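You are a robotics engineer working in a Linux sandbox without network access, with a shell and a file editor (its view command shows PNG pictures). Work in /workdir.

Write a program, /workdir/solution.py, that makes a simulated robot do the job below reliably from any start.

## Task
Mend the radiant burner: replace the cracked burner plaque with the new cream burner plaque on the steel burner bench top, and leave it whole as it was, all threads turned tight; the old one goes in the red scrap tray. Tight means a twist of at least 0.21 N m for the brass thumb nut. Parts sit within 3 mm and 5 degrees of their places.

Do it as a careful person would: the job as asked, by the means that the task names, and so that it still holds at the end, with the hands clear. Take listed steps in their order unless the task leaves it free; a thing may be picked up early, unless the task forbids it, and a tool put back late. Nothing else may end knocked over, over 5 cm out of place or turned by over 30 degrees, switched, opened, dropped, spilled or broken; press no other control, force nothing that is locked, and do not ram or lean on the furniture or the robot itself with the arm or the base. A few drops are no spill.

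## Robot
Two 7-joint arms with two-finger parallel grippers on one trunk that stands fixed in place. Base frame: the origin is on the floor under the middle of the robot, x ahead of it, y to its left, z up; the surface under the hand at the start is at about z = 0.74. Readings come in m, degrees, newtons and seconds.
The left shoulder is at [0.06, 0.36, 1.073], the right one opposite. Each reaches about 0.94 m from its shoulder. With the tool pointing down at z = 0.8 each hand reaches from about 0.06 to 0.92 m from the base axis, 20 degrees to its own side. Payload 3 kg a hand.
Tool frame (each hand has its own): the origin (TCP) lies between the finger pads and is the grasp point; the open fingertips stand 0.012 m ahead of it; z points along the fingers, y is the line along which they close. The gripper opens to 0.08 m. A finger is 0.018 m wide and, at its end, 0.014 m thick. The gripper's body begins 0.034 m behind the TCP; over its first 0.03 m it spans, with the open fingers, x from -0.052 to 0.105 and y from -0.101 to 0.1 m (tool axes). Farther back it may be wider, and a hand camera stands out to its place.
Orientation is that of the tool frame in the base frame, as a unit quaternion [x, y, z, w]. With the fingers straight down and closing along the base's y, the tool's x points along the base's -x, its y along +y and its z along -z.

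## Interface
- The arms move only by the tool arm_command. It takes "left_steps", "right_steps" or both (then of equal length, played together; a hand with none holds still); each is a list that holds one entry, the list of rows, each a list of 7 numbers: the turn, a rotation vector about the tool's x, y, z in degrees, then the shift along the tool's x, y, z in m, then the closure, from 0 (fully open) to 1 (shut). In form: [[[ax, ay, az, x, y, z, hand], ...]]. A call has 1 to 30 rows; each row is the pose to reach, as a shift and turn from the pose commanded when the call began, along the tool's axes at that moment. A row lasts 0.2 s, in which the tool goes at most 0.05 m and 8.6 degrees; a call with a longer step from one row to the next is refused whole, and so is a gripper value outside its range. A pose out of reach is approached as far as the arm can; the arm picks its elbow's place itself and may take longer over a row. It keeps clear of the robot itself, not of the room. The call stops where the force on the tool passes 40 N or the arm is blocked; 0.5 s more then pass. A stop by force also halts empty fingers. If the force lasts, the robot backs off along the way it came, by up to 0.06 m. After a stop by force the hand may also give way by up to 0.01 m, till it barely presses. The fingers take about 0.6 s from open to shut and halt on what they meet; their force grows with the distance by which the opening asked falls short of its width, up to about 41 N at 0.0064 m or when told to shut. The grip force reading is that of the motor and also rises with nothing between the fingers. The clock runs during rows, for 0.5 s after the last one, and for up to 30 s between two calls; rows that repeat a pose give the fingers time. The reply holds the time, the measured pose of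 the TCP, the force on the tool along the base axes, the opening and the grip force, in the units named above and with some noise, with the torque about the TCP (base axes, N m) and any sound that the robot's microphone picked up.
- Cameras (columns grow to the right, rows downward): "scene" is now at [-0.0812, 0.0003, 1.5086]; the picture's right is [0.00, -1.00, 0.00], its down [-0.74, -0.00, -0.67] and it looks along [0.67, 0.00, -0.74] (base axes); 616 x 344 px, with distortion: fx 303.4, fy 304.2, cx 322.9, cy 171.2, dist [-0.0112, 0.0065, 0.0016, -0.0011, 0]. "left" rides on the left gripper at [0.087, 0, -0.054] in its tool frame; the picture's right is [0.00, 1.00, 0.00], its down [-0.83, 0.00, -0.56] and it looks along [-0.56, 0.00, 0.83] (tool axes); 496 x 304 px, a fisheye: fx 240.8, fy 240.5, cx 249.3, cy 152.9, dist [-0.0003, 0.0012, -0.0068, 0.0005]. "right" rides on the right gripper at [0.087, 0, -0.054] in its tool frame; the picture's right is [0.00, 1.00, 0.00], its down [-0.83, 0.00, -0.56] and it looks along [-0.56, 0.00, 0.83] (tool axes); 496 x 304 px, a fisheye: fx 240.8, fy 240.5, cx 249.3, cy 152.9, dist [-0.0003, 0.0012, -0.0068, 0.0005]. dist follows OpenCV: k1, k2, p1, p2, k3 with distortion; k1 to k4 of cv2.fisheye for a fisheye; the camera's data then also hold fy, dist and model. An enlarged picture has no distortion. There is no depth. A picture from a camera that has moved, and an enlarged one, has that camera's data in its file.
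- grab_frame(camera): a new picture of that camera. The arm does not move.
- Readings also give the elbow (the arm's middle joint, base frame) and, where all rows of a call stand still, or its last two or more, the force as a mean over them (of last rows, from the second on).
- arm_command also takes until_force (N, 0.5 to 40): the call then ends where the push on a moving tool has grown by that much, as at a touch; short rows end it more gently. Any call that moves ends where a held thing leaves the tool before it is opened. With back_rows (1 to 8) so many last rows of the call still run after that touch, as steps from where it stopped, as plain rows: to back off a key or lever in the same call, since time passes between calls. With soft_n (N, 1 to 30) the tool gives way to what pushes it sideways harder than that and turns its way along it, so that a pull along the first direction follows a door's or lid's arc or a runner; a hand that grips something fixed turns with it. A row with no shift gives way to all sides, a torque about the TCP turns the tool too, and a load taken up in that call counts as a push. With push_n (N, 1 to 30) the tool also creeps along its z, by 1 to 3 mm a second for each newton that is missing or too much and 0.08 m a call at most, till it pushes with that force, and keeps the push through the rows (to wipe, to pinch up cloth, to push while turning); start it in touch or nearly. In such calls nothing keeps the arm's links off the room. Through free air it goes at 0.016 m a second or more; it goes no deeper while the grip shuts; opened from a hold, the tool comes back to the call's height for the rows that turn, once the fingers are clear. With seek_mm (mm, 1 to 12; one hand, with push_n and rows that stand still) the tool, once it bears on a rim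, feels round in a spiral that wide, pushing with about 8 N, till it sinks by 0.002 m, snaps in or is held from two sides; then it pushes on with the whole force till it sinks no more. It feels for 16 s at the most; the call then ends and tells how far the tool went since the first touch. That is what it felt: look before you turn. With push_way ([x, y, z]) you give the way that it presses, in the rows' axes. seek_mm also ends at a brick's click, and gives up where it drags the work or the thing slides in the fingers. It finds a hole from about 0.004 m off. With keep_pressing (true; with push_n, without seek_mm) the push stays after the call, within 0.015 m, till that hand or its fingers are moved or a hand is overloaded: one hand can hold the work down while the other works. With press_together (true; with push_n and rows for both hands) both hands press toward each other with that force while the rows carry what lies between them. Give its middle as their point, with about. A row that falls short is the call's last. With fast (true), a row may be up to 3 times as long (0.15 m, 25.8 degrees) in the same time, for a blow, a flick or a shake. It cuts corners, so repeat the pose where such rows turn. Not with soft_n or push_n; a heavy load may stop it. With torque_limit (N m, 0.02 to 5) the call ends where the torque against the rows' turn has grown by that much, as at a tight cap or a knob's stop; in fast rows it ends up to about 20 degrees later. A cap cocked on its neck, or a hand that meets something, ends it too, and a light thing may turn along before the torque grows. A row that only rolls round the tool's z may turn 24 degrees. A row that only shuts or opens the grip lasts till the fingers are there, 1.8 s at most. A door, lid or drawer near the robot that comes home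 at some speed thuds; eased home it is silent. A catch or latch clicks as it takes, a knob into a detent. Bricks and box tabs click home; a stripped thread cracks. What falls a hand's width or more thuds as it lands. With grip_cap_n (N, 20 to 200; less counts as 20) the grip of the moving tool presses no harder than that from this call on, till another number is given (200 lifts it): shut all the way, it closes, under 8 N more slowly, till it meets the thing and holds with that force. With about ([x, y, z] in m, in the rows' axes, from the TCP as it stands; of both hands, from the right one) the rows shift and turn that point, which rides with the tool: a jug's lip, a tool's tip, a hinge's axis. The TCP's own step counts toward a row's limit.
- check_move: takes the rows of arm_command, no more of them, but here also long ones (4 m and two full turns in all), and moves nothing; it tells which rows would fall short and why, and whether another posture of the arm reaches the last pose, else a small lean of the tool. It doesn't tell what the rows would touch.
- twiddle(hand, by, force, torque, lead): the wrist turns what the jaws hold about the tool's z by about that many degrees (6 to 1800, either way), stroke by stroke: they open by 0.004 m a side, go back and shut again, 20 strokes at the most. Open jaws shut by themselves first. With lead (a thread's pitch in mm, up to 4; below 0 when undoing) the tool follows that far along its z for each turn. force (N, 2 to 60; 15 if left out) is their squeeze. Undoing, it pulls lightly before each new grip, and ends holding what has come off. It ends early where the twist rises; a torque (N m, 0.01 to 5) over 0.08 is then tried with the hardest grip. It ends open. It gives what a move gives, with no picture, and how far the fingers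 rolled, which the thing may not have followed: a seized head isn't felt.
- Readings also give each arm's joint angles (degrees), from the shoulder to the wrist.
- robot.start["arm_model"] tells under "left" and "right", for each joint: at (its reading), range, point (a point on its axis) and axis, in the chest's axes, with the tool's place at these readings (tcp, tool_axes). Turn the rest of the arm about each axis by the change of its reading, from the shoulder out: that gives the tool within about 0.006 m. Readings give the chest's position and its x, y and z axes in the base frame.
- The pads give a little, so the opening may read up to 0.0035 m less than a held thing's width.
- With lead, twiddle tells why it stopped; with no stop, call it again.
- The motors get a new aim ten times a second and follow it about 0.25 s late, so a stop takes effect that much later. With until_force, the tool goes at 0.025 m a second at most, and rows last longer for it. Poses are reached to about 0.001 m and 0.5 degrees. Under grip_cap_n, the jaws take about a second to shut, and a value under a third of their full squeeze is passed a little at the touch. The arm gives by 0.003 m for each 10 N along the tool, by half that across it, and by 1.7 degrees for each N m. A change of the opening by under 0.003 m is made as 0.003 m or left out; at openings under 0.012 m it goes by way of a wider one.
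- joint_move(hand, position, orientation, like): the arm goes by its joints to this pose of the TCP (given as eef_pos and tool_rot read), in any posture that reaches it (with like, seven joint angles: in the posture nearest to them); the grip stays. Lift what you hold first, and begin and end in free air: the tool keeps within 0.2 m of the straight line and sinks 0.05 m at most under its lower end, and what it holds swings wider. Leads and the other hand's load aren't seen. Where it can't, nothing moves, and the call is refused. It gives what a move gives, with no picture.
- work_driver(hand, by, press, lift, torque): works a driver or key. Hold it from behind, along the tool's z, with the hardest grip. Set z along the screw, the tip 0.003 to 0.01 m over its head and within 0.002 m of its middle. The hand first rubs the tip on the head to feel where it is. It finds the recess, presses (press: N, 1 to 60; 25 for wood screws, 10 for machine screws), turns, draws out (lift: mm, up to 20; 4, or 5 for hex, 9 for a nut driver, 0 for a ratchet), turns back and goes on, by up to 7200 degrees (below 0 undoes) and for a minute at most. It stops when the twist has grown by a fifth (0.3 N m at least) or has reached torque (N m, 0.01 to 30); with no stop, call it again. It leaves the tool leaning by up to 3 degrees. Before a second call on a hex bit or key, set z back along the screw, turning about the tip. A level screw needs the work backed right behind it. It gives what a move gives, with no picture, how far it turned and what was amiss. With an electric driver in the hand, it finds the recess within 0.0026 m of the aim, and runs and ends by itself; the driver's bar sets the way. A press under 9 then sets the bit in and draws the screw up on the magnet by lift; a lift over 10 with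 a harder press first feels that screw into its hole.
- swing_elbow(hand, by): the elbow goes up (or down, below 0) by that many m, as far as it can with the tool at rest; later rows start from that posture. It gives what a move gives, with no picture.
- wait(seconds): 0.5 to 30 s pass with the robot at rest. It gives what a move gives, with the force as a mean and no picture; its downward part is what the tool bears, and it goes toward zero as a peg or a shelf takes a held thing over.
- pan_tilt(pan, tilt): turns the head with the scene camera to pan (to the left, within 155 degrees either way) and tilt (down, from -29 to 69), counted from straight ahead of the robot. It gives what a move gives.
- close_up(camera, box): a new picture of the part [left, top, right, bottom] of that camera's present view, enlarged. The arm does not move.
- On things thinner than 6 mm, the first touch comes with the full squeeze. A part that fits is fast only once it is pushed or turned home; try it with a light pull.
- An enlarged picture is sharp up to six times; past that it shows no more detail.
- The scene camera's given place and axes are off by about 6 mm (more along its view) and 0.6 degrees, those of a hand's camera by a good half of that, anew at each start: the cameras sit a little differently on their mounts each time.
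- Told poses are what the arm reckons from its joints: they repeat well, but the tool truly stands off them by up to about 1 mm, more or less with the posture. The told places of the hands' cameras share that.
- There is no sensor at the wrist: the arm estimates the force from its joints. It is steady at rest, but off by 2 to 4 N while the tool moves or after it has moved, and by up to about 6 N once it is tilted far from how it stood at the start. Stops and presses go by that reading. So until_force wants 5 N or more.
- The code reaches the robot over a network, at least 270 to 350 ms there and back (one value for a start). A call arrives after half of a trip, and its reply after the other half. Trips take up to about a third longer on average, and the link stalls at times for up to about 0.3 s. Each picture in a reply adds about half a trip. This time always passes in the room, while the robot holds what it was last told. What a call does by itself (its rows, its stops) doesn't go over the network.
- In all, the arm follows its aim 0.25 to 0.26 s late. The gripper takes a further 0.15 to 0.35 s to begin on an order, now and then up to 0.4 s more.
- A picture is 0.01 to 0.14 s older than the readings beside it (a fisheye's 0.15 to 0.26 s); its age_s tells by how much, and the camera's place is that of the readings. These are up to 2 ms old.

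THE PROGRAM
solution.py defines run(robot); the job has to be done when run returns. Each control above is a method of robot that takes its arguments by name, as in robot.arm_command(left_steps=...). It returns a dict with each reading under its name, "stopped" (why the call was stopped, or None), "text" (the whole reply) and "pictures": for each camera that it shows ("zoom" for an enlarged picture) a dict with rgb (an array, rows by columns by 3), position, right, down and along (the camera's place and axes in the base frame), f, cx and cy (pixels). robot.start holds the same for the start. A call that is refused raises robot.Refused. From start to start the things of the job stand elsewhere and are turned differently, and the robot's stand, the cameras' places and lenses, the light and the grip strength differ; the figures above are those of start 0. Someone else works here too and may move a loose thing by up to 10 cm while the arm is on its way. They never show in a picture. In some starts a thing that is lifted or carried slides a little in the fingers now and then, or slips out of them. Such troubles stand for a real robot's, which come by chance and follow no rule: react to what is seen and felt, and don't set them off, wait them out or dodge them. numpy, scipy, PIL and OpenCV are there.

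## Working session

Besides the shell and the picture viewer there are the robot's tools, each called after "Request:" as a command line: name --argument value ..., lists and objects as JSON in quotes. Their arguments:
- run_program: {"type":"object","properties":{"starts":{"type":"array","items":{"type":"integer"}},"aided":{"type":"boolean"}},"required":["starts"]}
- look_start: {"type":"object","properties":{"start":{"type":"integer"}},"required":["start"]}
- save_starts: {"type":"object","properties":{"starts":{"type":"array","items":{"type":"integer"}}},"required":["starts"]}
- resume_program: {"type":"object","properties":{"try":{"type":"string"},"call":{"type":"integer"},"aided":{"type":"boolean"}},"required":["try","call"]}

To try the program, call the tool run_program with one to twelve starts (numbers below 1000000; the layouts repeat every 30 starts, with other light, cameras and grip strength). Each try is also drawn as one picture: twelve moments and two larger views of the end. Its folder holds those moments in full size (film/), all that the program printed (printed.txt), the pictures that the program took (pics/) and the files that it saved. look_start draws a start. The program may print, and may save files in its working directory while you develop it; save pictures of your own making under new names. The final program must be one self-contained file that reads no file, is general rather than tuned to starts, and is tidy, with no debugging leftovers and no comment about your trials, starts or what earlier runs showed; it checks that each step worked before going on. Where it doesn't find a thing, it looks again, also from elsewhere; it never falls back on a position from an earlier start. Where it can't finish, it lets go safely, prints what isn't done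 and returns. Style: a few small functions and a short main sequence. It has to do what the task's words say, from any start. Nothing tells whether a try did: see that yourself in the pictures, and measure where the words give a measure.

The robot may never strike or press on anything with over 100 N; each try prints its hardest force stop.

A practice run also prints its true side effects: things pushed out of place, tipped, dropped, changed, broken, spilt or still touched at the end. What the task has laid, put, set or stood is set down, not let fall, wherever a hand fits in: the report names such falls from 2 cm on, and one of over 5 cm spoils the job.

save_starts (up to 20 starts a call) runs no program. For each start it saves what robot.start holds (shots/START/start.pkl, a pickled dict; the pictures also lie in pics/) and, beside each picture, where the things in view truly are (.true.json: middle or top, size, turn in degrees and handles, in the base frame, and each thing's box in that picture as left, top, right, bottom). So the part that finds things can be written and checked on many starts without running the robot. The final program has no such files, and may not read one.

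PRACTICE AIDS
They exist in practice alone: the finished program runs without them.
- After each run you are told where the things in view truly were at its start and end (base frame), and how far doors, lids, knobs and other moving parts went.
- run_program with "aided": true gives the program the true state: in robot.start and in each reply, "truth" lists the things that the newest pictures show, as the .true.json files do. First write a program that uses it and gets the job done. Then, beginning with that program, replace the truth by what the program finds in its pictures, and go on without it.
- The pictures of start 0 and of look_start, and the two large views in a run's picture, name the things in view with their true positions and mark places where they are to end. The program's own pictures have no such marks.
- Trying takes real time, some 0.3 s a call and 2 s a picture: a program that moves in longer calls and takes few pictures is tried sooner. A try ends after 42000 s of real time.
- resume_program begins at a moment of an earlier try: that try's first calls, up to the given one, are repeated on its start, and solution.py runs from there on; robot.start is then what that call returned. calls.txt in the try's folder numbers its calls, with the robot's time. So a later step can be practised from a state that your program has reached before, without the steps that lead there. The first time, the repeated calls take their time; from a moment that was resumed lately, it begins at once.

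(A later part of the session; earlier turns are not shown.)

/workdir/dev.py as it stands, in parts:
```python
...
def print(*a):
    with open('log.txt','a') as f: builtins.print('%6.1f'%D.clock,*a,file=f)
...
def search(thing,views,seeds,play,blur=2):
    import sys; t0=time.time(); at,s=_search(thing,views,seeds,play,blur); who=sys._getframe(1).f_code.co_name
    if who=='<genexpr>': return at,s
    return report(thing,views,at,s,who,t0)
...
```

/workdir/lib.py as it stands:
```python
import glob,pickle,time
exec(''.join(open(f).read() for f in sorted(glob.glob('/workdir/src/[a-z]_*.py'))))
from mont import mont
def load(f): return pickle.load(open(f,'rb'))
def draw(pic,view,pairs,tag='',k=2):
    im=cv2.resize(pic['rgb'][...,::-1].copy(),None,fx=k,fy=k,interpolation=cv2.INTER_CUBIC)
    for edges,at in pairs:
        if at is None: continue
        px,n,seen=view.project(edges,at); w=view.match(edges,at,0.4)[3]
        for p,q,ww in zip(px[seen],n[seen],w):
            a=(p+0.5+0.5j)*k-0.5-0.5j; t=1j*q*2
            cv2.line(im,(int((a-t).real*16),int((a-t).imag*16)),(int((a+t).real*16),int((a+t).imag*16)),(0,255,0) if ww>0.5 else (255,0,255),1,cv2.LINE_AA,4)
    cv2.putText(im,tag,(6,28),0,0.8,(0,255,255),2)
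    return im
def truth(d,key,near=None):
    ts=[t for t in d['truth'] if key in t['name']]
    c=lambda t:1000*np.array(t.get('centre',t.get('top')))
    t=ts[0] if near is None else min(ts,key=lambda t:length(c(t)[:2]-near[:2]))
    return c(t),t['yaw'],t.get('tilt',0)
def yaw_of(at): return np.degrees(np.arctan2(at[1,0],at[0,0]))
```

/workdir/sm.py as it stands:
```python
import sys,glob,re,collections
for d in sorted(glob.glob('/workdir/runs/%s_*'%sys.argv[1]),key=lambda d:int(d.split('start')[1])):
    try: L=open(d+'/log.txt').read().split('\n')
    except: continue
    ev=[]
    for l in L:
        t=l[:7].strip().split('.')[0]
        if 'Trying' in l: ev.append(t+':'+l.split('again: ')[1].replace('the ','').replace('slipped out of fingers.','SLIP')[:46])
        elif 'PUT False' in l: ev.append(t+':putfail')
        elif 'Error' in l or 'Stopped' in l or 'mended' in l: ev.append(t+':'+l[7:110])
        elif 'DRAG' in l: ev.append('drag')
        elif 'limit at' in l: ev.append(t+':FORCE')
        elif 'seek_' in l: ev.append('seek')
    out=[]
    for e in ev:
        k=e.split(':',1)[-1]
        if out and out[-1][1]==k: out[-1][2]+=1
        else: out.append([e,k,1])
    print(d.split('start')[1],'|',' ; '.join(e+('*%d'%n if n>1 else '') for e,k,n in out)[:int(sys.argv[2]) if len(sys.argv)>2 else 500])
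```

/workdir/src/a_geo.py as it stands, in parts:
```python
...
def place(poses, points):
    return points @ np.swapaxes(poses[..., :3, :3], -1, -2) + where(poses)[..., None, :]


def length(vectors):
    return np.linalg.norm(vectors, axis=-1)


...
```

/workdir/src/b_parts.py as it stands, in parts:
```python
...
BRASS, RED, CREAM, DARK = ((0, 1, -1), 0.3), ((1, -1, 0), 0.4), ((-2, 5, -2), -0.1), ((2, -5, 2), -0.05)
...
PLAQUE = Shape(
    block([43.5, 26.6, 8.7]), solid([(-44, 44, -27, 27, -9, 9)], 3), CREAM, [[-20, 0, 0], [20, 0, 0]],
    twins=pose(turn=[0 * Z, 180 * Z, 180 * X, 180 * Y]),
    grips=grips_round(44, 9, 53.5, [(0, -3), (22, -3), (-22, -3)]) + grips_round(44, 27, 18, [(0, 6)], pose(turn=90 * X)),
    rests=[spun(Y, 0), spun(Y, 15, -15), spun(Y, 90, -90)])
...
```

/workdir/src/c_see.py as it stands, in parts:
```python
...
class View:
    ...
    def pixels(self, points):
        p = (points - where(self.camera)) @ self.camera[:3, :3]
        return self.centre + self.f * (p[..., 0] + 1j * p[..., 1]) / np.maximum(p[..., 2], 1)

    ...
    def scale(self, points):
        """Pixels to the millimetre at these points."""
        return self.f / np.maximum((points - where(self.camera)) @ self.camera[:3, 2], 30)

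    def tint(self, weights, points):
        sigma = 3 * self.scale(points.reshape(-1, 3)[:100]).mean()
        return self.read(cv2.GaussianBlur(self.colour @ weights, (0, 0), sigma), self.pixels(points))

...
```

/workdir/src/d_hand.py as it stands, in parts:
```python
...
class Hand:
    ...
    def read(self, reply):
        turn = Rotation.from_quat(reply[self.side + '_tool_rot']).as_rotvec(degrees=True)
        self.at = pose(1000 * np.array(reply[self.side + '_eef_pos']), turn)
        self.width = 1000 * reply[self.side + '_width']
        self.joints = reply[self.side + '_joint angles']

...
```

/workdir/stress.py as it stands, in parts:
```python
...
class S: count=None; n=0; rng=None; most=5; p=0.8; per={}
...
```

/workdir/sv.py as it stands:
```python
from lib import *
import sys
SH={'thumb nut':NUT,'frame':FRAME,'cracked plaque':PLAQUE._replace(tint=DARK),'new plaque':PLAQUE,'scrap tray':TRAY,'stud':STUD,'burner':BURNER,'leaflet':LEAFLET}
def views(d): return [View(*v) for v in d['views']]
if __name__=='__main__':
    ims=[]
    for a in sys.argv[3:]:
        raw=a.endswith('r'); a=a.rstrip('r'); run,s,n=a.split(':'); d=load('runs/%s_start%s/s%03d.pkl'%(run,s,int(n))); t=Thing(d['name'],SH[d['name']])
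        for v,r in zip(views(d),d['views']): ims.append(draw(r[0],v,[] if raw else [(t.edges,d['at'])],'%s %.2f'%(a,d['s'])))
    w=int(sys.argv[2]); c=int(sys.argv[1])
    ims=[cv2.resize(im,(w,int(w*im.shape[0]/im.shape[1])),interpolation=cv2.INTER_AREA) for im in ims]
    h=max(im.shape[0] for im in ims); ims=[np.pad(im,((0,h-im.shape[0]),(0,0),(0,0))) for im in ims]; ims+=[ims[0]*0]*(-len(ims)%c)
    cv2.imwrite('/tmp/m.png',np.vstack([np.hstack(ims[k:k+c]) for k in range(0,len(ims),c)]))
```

```bash
cd /workdir; python sm.py 025 600; grep -A16 "INJECT cracked" runs/025_start94/log.txt | cut -c1-170; grep "DRAG\|cracked plaque 0" runs/025_start94/log.txt | cut -c1-150 | tail -8
```

```text
89 | 436:thumb nut SLIP*2 ; 1004:cracked plaque SLIP ; 1193:new plaque SLIP ; drag ; 1315:there was no way to take hold of new plaque. ; drag ; 1410:there was no way to take hold of new plaque. ; 1590:frame SLIP ; 2247:The burner is mended.
91 | 465:thumb nut SLIP ; 998:cracked plaque SLIP ; 1128:new plaque SLIP ; 1333:frame SLIP ; 2142:The burner is mended.
92 | 396:thumb nut SLIP*2 ; 882:frame SLIP ; 978:cracked plaque is no longer where it was. ; 1045:cracked plaque SLIP ; 1230:new plaque SLIP ; 2019:The burner is mended.
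93 | 898:frame SLIP ; 996:cracked plaque SLIP ; 1170:new plaque SLIP ; seek ; 1461:thumb nut SLIP*2 ; 2179:The burner is mended.
94 | 405:thumb nut SLIP*2 ; 1133:frame SLIP ; 1401:cracked plaque SLIP ; drag ; 1587:there was no way to take hold of cracked plaqu ; 1709:fingers have not got cracked plaque.*4 ; drag ; 2178:there was no way to take hold of cracked plaqu ; drag ; 2337:there was no way to take hold of cracked plaqu ; drag ; 2493:there was no way to take hold of cracked plaqu ; drag ; 2650:there was no way to take hold of cracked plaqu ; drag ; 2806:there was no way to take hold of cracked plaqu ; drag ; 2961:there was no way to take hold of cracked plaqu ; drag ; 3119:there was no way to take hold of cracked plaqu 
95 | 702:thumb nut SLIP ; 998:frame SLIP ; 1120:cracked plaque SLIP*2 ; 1403:new plaque SLIP ; seek ; 1647:thumb nut SLIP*2 ; 2305:The burner is mended.
96 | 393:thumb nut SLIP*2 ; 844:frame SLIP ; 929:cracked plaque SLIP ; 1114:new plaque SLIP ; 2101:The burner is mended.
97 | 394:thumb nut SLIP*2 ; drag ; 818:there was no way to take hold of thumb nut. ; 1070:thumb nut SLIP ; 1682:new plaque SLIP ; drag ; 1846:there was no way to take hold of new plaque. ; seek ; 2119:thumb nut SLIP ; drag ; 2223:there was no way to take hold of thumb nut. ; 2320:fingers have not got thumb nut. ; drag ; 2381:there was no way to take hold of thumb nut. ; drag ; 2445:there was no way to take hold of thumb nut. ; drag ; 2506:there was no way to take hold of thumb nut. ; drag ; 2596:there was no way to take hold of thumb nut. ; 2653:thumb nut is no longer where it was. ; 3266:The burne
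98 | 737:thumb nut SLIP ; 890:frame SLIP*2 ; drag ; 1187:there was no way to take hold of frame. ; drag ; 1301:there was no way to take hold of frame. ; 1396:cracked plaque SLIP ; 1546:new plaque SLIP*2 ; seek ; 2413:The burner is mended.
99 | 920:cracked plaque SLIP ; drag ; 1080:there was no way to take hold of cracked plaqu ; 1220:new plaque SLIP ; seek ; 1486:thumb nut SLIP ; 2104:The burner is mended.
1397.5 INJECT cracked plaque [748.0,-57.0,855.0]
1401.7 Trying again: the cracked plaque slipped out of the fingers.
1413.0   S074 inspect scrap tray 0.54 [755.2,-77.3,739.0] yaw 11.9 tilt 0.0 | err [1.2,-0.3,-1.0] yaw 12.0 tilt None 2s
1424.2   S075 inspect cracked plaque 0.07 [753.5,-25.3,841.5] yaw 81.2 tilt 0.0 | err [10.5,-55.3,28.5] yaw -93.0 tilt 46 1s
1434.4   S076 near cracked plaque 0.32 [713.6,-81.8,751.1] yaw 100.6 tilt 13.4 | err [-29.4,-111.8,-61.9] yaw -93.0 tilt 46 2s
1434.4   S077 near cracked plaque 0.50 [743.0,28.8,813.0] yaw 86.5 tilt 133.7 | err [-0.0,-1.2,-0.0] yaw -93.0 tilt 46 4s
1462.4   S078 inspect cracked plaque 0.52 [741.7,30.0,812.9] yaw 86.8 tilt 133.4 | err [-1.3,-0.0,-0.1] yaw -93.0 tilt 46 1s
1462.4 PLAN cracked plaque None
1474.0    JM l [-4.0,-20.0,-17.0,150.0,-8.0,49.0,-14.0] -> [-20.0,-19.0,-0.0,150.0,-1.0,49.0,-20.0] 
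1489.6   S079 inspect scrap tray 0.55 [754.8,-77.4,738.9] yaw 11.9 tilt 0.0 | err [0.8,-0.4,-1.1] yaw 12.0 tilt None 1s
1501.2    JM r [-39.0,-20.0,19.0,150.0,8.0,49.0,-26.0] -> [-21.0,-19.0,0.0,150.0,-0.0,49.0,-20.0] 
1514.3   S080 inspect new plaque 0.55 [588.8,64.1,749.2] yaw -8.4 tilt 0.0 | err [-1.2,0.1,0.2] yaw 172.0 tilt 0 1s
1526.2   S081 inspect frame 0.53 [523.4,248.7,740.4] yaw -104.7 tilt 0.0 | err [-1.6,-0.3,0.9] yaw -105.0 tilt 0 1s
1534.2    JM l [-2.0,-20.0,-18.0,150.0,-8.0,49.0,-14.0] -> [-20.0,-19.0,-0.0,150.0,-0.0,49.0,-20.0] 
1545.2   S082 inspect thumb nut 0.62 [639.0,-206.3,752.7] yaw -77.6 tilt 0.0 | err [-1.0,-0.3,0.7] yaw -14.0 tilt 0 2s
1556.2    JM r [-44.0,-21.0,24.0,150.0,11.0,50.0,-28.0] -> [-20.0,-19.0,0.0,150.0,-0.0,49.0,-20.0] 
1569.6   S083 inspect thumb nut 0.60 [679.6,389.6,752.3] yaw -22.0 tilt 0.0 | err [-0.4,-0.4,0.3] yaw -103.0 tilt 0 2s
3635.1   S178 inspect cracked plaque 0.32 [722.5,97.1,773.9] yaw -90.1 tilt 0.0 | err [-79.5,60.1,7.9] yaw -110.0 tilt 19 1s
3738.8 DRAG cracked plaque [722.5,97.1,773.9]
3791.9   S185 inspect cracked plaque 0.30 [722.4,99.1,775.3] yaw -90.2 tilt 0.0 | err [-79.6,62.1,9.3] yaw -110.0 tilt 19 1s
3895.1 DRAG cracked plaque [722.4,99.1,775.3]
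3945.6   S192 inspect cracked plaque 0.36 [725.3,97.4,771.7] yaw -90.0 tilt 0.0 | err [-76.7,60.4,5.7] yaw -110.0 tilt 19 1s
4048.8 DRAG cracked plaque [725.3,97.4,771.7]
4101.9   S199 inspect cracked plaque 0.29 [723.2,97.1,772.7] yaw -89.8 tilt 0.0 | err [-78.8,60.1,6.7] yaw -110.0 tilt 19 1s
4206.7 DRAG cracked plaque [723.2,97.1,772.7]
```

```bash
cd /workdir; awk '$1>1575 && $1<2180' runs/025_start94/log.txt | grep "cracked\|   |" | grep -v "None$" | cut -c1-160 | head -24; echo; awk '$1>2115 && $1<2700' runs/025_start97/log.txt | grep -v "JM\|None$\|tray\|frame\|plaque" | awk '!/inspect/ || !/\[[0-9.]*,(-2|-1|-7)[0-9.]*,/' | cut -c1-150 | head -40
```

```text
1582.1    | l until=7 [744.2,29.0,845.7] F [0.0,0.0,0.0] Tz 0.07 stop r 17: TOUCH
1587.6 DRAG cracked plaque [747.8,-4.5,812.9]
1587.6 Trying again: there was no way to take hold of the cracked plaque.
1624.7   S085 inspect cracked plaque 0.08 [730.3,16.2,812.2] yaw 79.0 tilt 0.0 | err [-71.7,-20.8,46.2] yaw -110.0 tilt 19 1s
1649.4   S086 near cracked plaque 0.33 [715.5,94.0,795.1] yaw 90.2 tilt 2.8 | err [-86.5,57.0,29.1] yaw -110.0 tilt 19 2s
1649.4   S087 near cracked plaque 0.33 [715.5,94.1,794.8] yaw 90.2 tilt 4.0 | err [-86.5,57.1,28.8] yaw -110.0 tilt 19 2s
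1681.4   S088 inspect cracked plaque 0.29 [714.3,97.9,795.4] yaw 89.5 tilt 0.0 | err [-87.7,60.9,29.4] yaw -110.0 tilt 19 1s
1692.8 PLAN cracked plaque 11.2 right take [714.0,98.0,807.0] yaw 90 lean 0 put [755.0,-78.0,765.0] yaw 91 lean 0
1700.6    | r  [711.8,95.3,998.9] F [0.0,0.0,-2.0] Tz 0.02 right hand out of reach, approached as far as arm can: row 13 (row 13: arm is stretched; short by 0.0
1703.0   S089 pick_up cracked plaque 0.41 [719.4,93.3,794.9] yaw 89.6 tilt 0.2 | err [-82.6,56.3,28.9] yaw -110.0 tilt 19 0s
1709.8 Trying again: the fingers have not got the cracked plaque.
1745.4   S091 inspect cracked plaque 0.29 [710.3,97.6,798.8] yaw 90.0 tilt 0.0 | err [-91.7,60.6,32.8] yaw -110.0 tilt 19 1s
1756.9 PLAN cracked plaque 11.1 right take [710.0,98.0,811.0] yaw 90 lean 0 put [755.0,-78.0,765.0] yaw 91 lean 0
1767.6   S092 pick_up cracked plaque 0.22 [718.6,92.5,798.6] yaw 87.8 tilt 0.6 | err [-83.4,55.5,32.6] yaw -110.0 tilt 19 0s
1774.3 Trying again: the fingers have not got the cracked plaque.
1811.2   S094 inspect cracked plaque 0.29 [714.7,99.5,796.6] yaw 89.8 tilt 0.0 | err [-87.3,62.5,30.6] yaw -110.0 tilt 19 1s
1822.6 PLAN cracked plaque 11.3 right take [715.0,100.0,809.0] yaw 90 lean 0 put [755.0,-78.0,765.0] yaw 91 lean 0
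1831.1    | r  [712.6,93.7,1002.1] F [2.0,1.0,1.0] Tz 0.15 right hand out of reach, approached as far as arm can: row 13 (row 13: arm is stretched; short by 0.0
1834.3   S095 pick_up cracked plaque 0.32 [719.3,93.7,796.3] yaw 88.7 tilt 0.2 | err [-82.7,56.7,30.3] yaw -110.0 tilt 19 0s
1841.4 Trying again: the fingers have not got the cracked plaque.
1876.0   S097 inspect cracked plaque 0.25 [712.5,98.8,786.9] yaw 89.8 tilt 0.0 | err [-89.5,61.8,20.9] yaw -110.0 tilt 19 1s
1887.3   S098 near cracked plaque 0.43 [721.7,95.3,781.4] yaw 91.1 tilt 7.2 | err [-80.3,58.3,15.4] yaw -110.0 tilt 19 3s
1887.3   S099 near cracked plaque 0.43 [721.5,95.7,782.8] yaw 91.2 tilt 8.2 | err [-80.5,58.7,16.8] yaw -110.0 tilt 19 2s
1902.1   S100 inspect cracked plaque 0.36 [723.9,96.7,779.5] yaw 90.0 tilt 0.0 | err [-78.1,59.7,13.5] yaw -110.0 tilt 19 1s

2115.8 INJECT thumb nut [724.0,-71.0,866.0]
2119.6 Trying again: the thumb nut slipped out of the fingers.
2127.8   S123 inspect thumb nut 0.00 none 0s
2137.3   S124 near thumb nut 0.41 [691.8,-103.5,752.8] yaw 151.0 tilt 40.1 | err [0.2,1.3,-1.5] yaw 78.0 tilt 42 0s
2137.3   S125 near thumb nut 0.41 [692.7,-103.3,748.5] yaw -47.8 tilt 16.9 | err [2.0,0.5,-6.4] yaw 78.0 tilt 42 0s
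2194.5   S128 inspect thumb nut 0.60 [508.4,313.8,752.1] yaw 174.3 tilt 0.0 | err [0.4,-0.2,0.1] yaw 2.0 tilt 0 2s
2217.6    | r until=7 [692.7,-102.1,779.8] F [0.0,0.0,2.0] Tz 0.05 stop r 14: TOUCH
2223.1 DRAG thumb nut [664.9,-126.2,754.0]
2223.1 Trying again: there was no way to take hold of the thumb nut.
2248.1   S130 near thumb nut 0.26 [681.5,-117.1,754.1] yaw 107.4 tilt 25.8 | err [1.8,-3.1,-2.6] yaw 169.0 tilt 90 0s
2248.1   S131 near thumb nut 0.28 [682.1,-115.6,751.0] yaw 167.9 tilt 19.6 | err [2.0,-1.2,-5.8] yaw 169.0 tilt 90 0s
2294.7   S134 inspect thumb nut 0.62 [508.4,313.7,752.2] yaw -124.3 tilt 0.0 | err [0.4,-0.3,0.2] yaw 2.0 tilt 0 1s
2304.7 PLAN thumb nut 17.0 right take [675.0,-112.0,768.0] yaw 76 lean 28 put [566.0,-170.0,769.0] yaw 30 lean 0
2313.8   S135 pick_up thumb nut 0.60 [681.2,-116.2,754.2] yaw 169.1 tilt 90.3 | err [0.8,0.8,0.3] yaw 169.0 tilt 90 0s
2318.6    | r until=8 [672.4,-112.1,768.9] F [-0.0,-1.0,1.0] Tz 0.24 stop r 10: TOUCH
2320.3 Trying again: the fingers have not got the thumb nut.
2381.3   S138 inspect thumb nut 0.58 [508.3,313.8,752.3] yaw -77.9 tilt 0.0 | err [0.3,-0.2,0.3] yaw 2.0 tilt 0 2s
2381.3 DRAG thumb nut [693.5,-125.6,754.0]
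2381.3 Trying again: there was no way to take hold of the thumb nut.
2445.6   S141 inspect thumb nut 0.60 [508.4,313.5,752.2] yaw -43.7 tilt 0.0 | err [0.4,-0.5,0.2] yaw 2.0 tilt 0 2s
2445.6 DRAG thumb nut [693.6,-125.9,753.7]
2445.6 Trying again: there was no way to take hold of the thumb nut.
2506.5   S144 inspect thumb nut 0.59 [508.5,313.8,752.4] yaw -79.8 tilt 0.0 | err [0.5,-0.2,0.4] yaw 2.0 tilt 0 2s
2506.5 DRAG thumb nut [693.7,-125.7,753.9]
2506.5 Trying again: there was no way to take hold of the thumb nut.
2568.2   S147 inspect thumb nut 0.64 [508.3,313.8,752.3] yaw -14.9 tilt 0.0 | err [0.3,-0.2,0.3] yaw 2.0 tilt 0 2s
2591.0    | r until=7 [695.3,-129.6,781.3] F [0.0,-0.0,0.0] Tz 0.09 stop r 15: TOUCH
2596.5 DRAG thumb nut [658.6,-125.4,753.6]
2596.5 Trying again: there was no way to take hold of the thumb nut.
2612.5   S148 inspect thumb nut 0.00 none 0s
2622.4   S149 near thumb nut 0.51 [700.0,-104.7,752.1] yaw -177.8 tilt 1.8 | err [-0.1,0.3,0.1] yaw 88.0 tilt 0 0s
2622.4   S150 near thumb nut 0.50 [700.1,-104.7,751.9] yaw -171.6 tilt 2.1 | err [-0.0,0.2,-0.1] yaw 88.0 tilt 0 0s
2635.6 PLAN thumb nut 16.3 right take [700.0,-107.0,759.0] yaw 87 lean 20 put [722.0,-72.0,827.0] yaw 30 lean 20
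2653.3   S153 pick_up thumb nut 0.00 none 0s
2653.3 Trying again: the thumb nut is no longer where it was.
2668.4 PLAN thumb nut 22.4 right take [701.0,-109.0,759.0] yaw -87 lean 30 put [725.0,-75.0,827.0] yaw -75 lean 30
2690.5   S156 pick_up thumb nut 0.40 [700.4,-105.0,752.0] yaw -82.9 tilt 2.5 | err [0.3,-0.1,-0.0] yaw 88.0 tilt 0 0s
2699.0 PICKED thumb nut w 26.7
```

```bash
cd /workdir; cat > t15.py <<'E'
from sv import *
import re,collections
rows=collections.defaultdict(list)
for run in sorted(glob.glob('runs/02[235]_*')):
    for l in open(run+'/log.txt'):
        m=re.search(r' S(\d+) (inspect|pick_up|check_hold|near|guesses) (cracked plaque|new plaque) (\d\.\d\d) .*tilt (\S+) \| err (\[.*?\])',l)
        if m and float(m[4])>0.2 and (m[3][0]=='c' or int(m[1])%4==0):
            d=load(run+'/s%s.pkl'%m[1]); good=length(np.array(eval(m[6])))<6
            for v in views(d):
                pts=place(d['at'][None],np.array(PLAQUE.marks,float))
                c=np.array([v.tint(np.float32(w),pts)[0] for w in np.eye(3)])
                rows[(m[3],good,m[2] if good else '')].append([(c[0]-c[2]).min(),(c[0]-c[1]).min(),(c[1]-c[2]).min(),c[1].min(),c[1].max(),(np.array(DARK[0])@c).min(),(np.array(CREAM[0])@c).min()])
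np.set_printoptions(linewidth=200,suppress=True)
print('R-B R-G G-B Gmin Gmax DARK CREAM')
for k,v in sorted(rows.items()):
    p=np.percentile(v,[0,5,50,95,100],axis=0).round(2); print(k,len(v)); print('   ',' | '.join(' '.join('%.2f'%x for x in col) for col in p.T))
E
python t15.py
```

```text
R-B R-G G-B Gmin Gmax DARK CREAM
('cracked plaque', np.False_, '') 56
    -0.10 -0.01 0.02 0.08 0.84 | -0.07 -0.01 0.01 0.03 0.79 | -0.03 -0.00 0.01 0.04 0.06 | -1.14 -1.10 -0.95 -0.64 -0.38 | -1.11 -0.99 -0.87 -0.56 -0.34 | 0.33 0.54 0.87 1.08 2.16 | -2.27 -1.12 -0.95 -0.63 -0.37
('cracked plaque', np.True_, 'check_hold') 25
    -0.03 -0.00 0.06 0.16 0.20 | -0.01 -0.00 0.03 0.09 0.12 | -0.04 -0.02 0.03 0.07 0.07 | -1.21 -1.19 -0.96 -0.61 -0.44 | -1.15 -0.93 -0.77 -0.40 -0.33 | 0.32 0.42 0.80 1.02 1.23 | -1.30 -1.27 -0.99 -0.58 -0.47
('cracked plaque', np.True_, 'inspect') 112
    0.02 0.05 0.13 0.18 0.28 | -0.01 0.02 0.07 0.10 0.16 | 0.01 0.03 0.06 0.08 0.12 | -0.82 -0.75 -0.54 -0.34 -0.20 | -0.78 -0.67 -0.47 -0.29 -0.17 | 0.13 0.27 0.49 0.70 0.85 | -0.89 -0.77 -0.57 -0.32 -0.21
('cracked plaque', np.True_, 'near') 58
    0.03 0.03 0.12 0.19 0.24 | -0.00 0.01 0.06 0.10 0.13 | 0.01 0.01 0.06 0.08 0.11 | -0.76 -0.72 -0.44 -0.14 -0.04 | -0.75 -0.56 -0.39 -0.11 -0.02 | -0.05 0.09 0.40 0.59 0.79 | -0.81 -0.75 -0.45 -0.12 0.01
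('cracked plaque', np.True_, 'pick_up') 41
    -0.05 -0.00 0.05 0.10 0.11 | -0.03 -0.01 0.03 0.06 0.06 | -0.03 0.01 0.03 0.04 0.05 | -0.87 -0.81 -0.54 -0.37 -0.30 | -0.83 -0.73 -0.46 -0.23 -0.19 | 0.14 0.17 0.45 0.76 0.81 | -0.93 -0.79 -0.53 -0.34 -0.23
('new plaque', np.True_, 'check_hold') 5
    0.03 0.05 0.13 0.18 0.19 | -0.04 -0.03 0.02 0.03 0.04 | 0.07 0.07 0.11 0.15 0.15 | -0.13 -0.12 0.01 0.08 0.09 | 0.01 0.02 0.11 0.13 0.13 | -0.36 -0.35 -0.27 -0.24 -0.24 | 0.06 0.08 0.20 0.28 0.30
('new plaque', np.True_, 'inspect') 84
    0.00 0.04 0.11 0.17 0.18 | -0.06 -0.03 0.00 0.04 0.05 | 0.06 0.07 0.11 0.13 0.14 | -0.18 -0.03 0.19 0.35 0.42 | -0.13 0.02 0.24 0.39 0.45 | -0.64 -0.60 -0.44 -0.24 -0.08 | 0.06 0.16 0.38 0.55 0.60
('new plaque', np.True_, 'near') 8
    0.06 0.06 0.07 0.12 0.12 | -0.03 -0.03 -0.01 0.01 0.01 | 0.07 0.07 0.09 0.11 0.12 | 0.11 0.15 0.30 0.43 0.43 | 0.16 0.19 0.34 0.43 0.43 | -0.63 -0.62 -0.56 -0.40 -0.38 | 0.35 0.37 0.53 0.60 0.60
('new plaque', np.True_, 'pick_up') 12
    0.03 0.05 0.09 0.16 0.18 | -0.05 -0.03 -0.00 0.03 0.03 | 0.08 0.08 0.10 0.15 0.15 | -0.08 -0.02 0.08 0.22 0.24 | -0.06 0.02 0.23 0.35 0.36 | -0.62 -0.55 -0.43 -0.28 -0.17 | 0.15 0.19 0.28 0.48 0.52
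```

```bash
cd /workdir; cat > t15.py <<'E'
from sv import *
import re,collections
rows=collections.defaultdict(list)
for run in sorted(glob.glob('runs/02[235]_*')):
    for l in open(run+'/log.txt'):
        m=re.search(r' S(\d+) (inspect|pick_up|near|guesses) (cracked plaque|new plaque) (\d\.\d\d) .*tilt (\S+) \| err (\[.*?\])',l)
        if m and float(m[4])>0.2 and (m[3][0]=='c' or int(m[1])%4==0):
            d=load(run+'/s%s.pkl'%m[1]); good=length(np.array(eval(m[6])))<6
            for v in views(d):
                pts=place(d['at'][None],np.array(PLAQUE.marks,float)); sg=3*v.scale(pts[0]).mean()
                t=v.read(cv2.GaussianBlur(abs(v.edges),(0,0),sg),v.pixels(pts))[0]
                g=v.colour.mean(2); s2=max(1,sg/3); dog=abs(cv2.GaussianBlur(g,(0,0),s2/2)-cv2.GaussianBlur(g,(0,0),s2*1.5))
                u=v.read(cv2.GaussianBlur(dog,(0,0),sg),v.pixels(pts))[0]*10
                rows[(m[3],good,m[2] if good else '')].append([t.min(),u.min()])
np.set_printoptions(linewidth=200,suppress=True)
for k,v in sorted(rows.items()):
    p=np.percentile(v,[0,5,50,95,100],axis=0).round(2); print(k,len(v)); print('   ',' | '.join(' '.join('%.2f'%x for x in col) for col in p.T))
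E
python t15.py; python sv.py 4 400 025:94:88 025:94:100 025:94:86r 025:94:178
```

```text
('cracked plaque', np.False_, '') 56
    0.08 0.08 0.13 0.17 0.23 | 0.03 0.04 0.05 0.07 0.51
('cracked plaque', np.True_, 'inspect') 112
    0.12 0.18 0.21 0.24 0.26 | 0.18 0.49 0.66 0.80 0.93
('cracked plaque', np.True_, 'near') 58
    0.14 0.24 0.31 0.34 0.36 | 0.14 0.16 0.33 0.47 0.54
('cracked plaque', np.True_, 'pick_up') 41
    0.19 0.19 0.25 0.26 0.27 | 0.38 0.44 0.51 0.75 0.86
('new plaque', np.True_, 'inspect') 84
    0.17 0.18 0.20 0.21 0.21 | 0.50 0.56 0.67 0.79 0.85
('new plaque', np.True_, 'near') 8
    0.23 0.28 0.40 0.43 0.44 | 0.12 0.14 0.21 0.50 0.51
('new plaque', np.True_, 'pick_up') 12
    0.18 0.18 0.19 0.20 0.20 | 0.46 0.47 0.52 0.70 0.70
```

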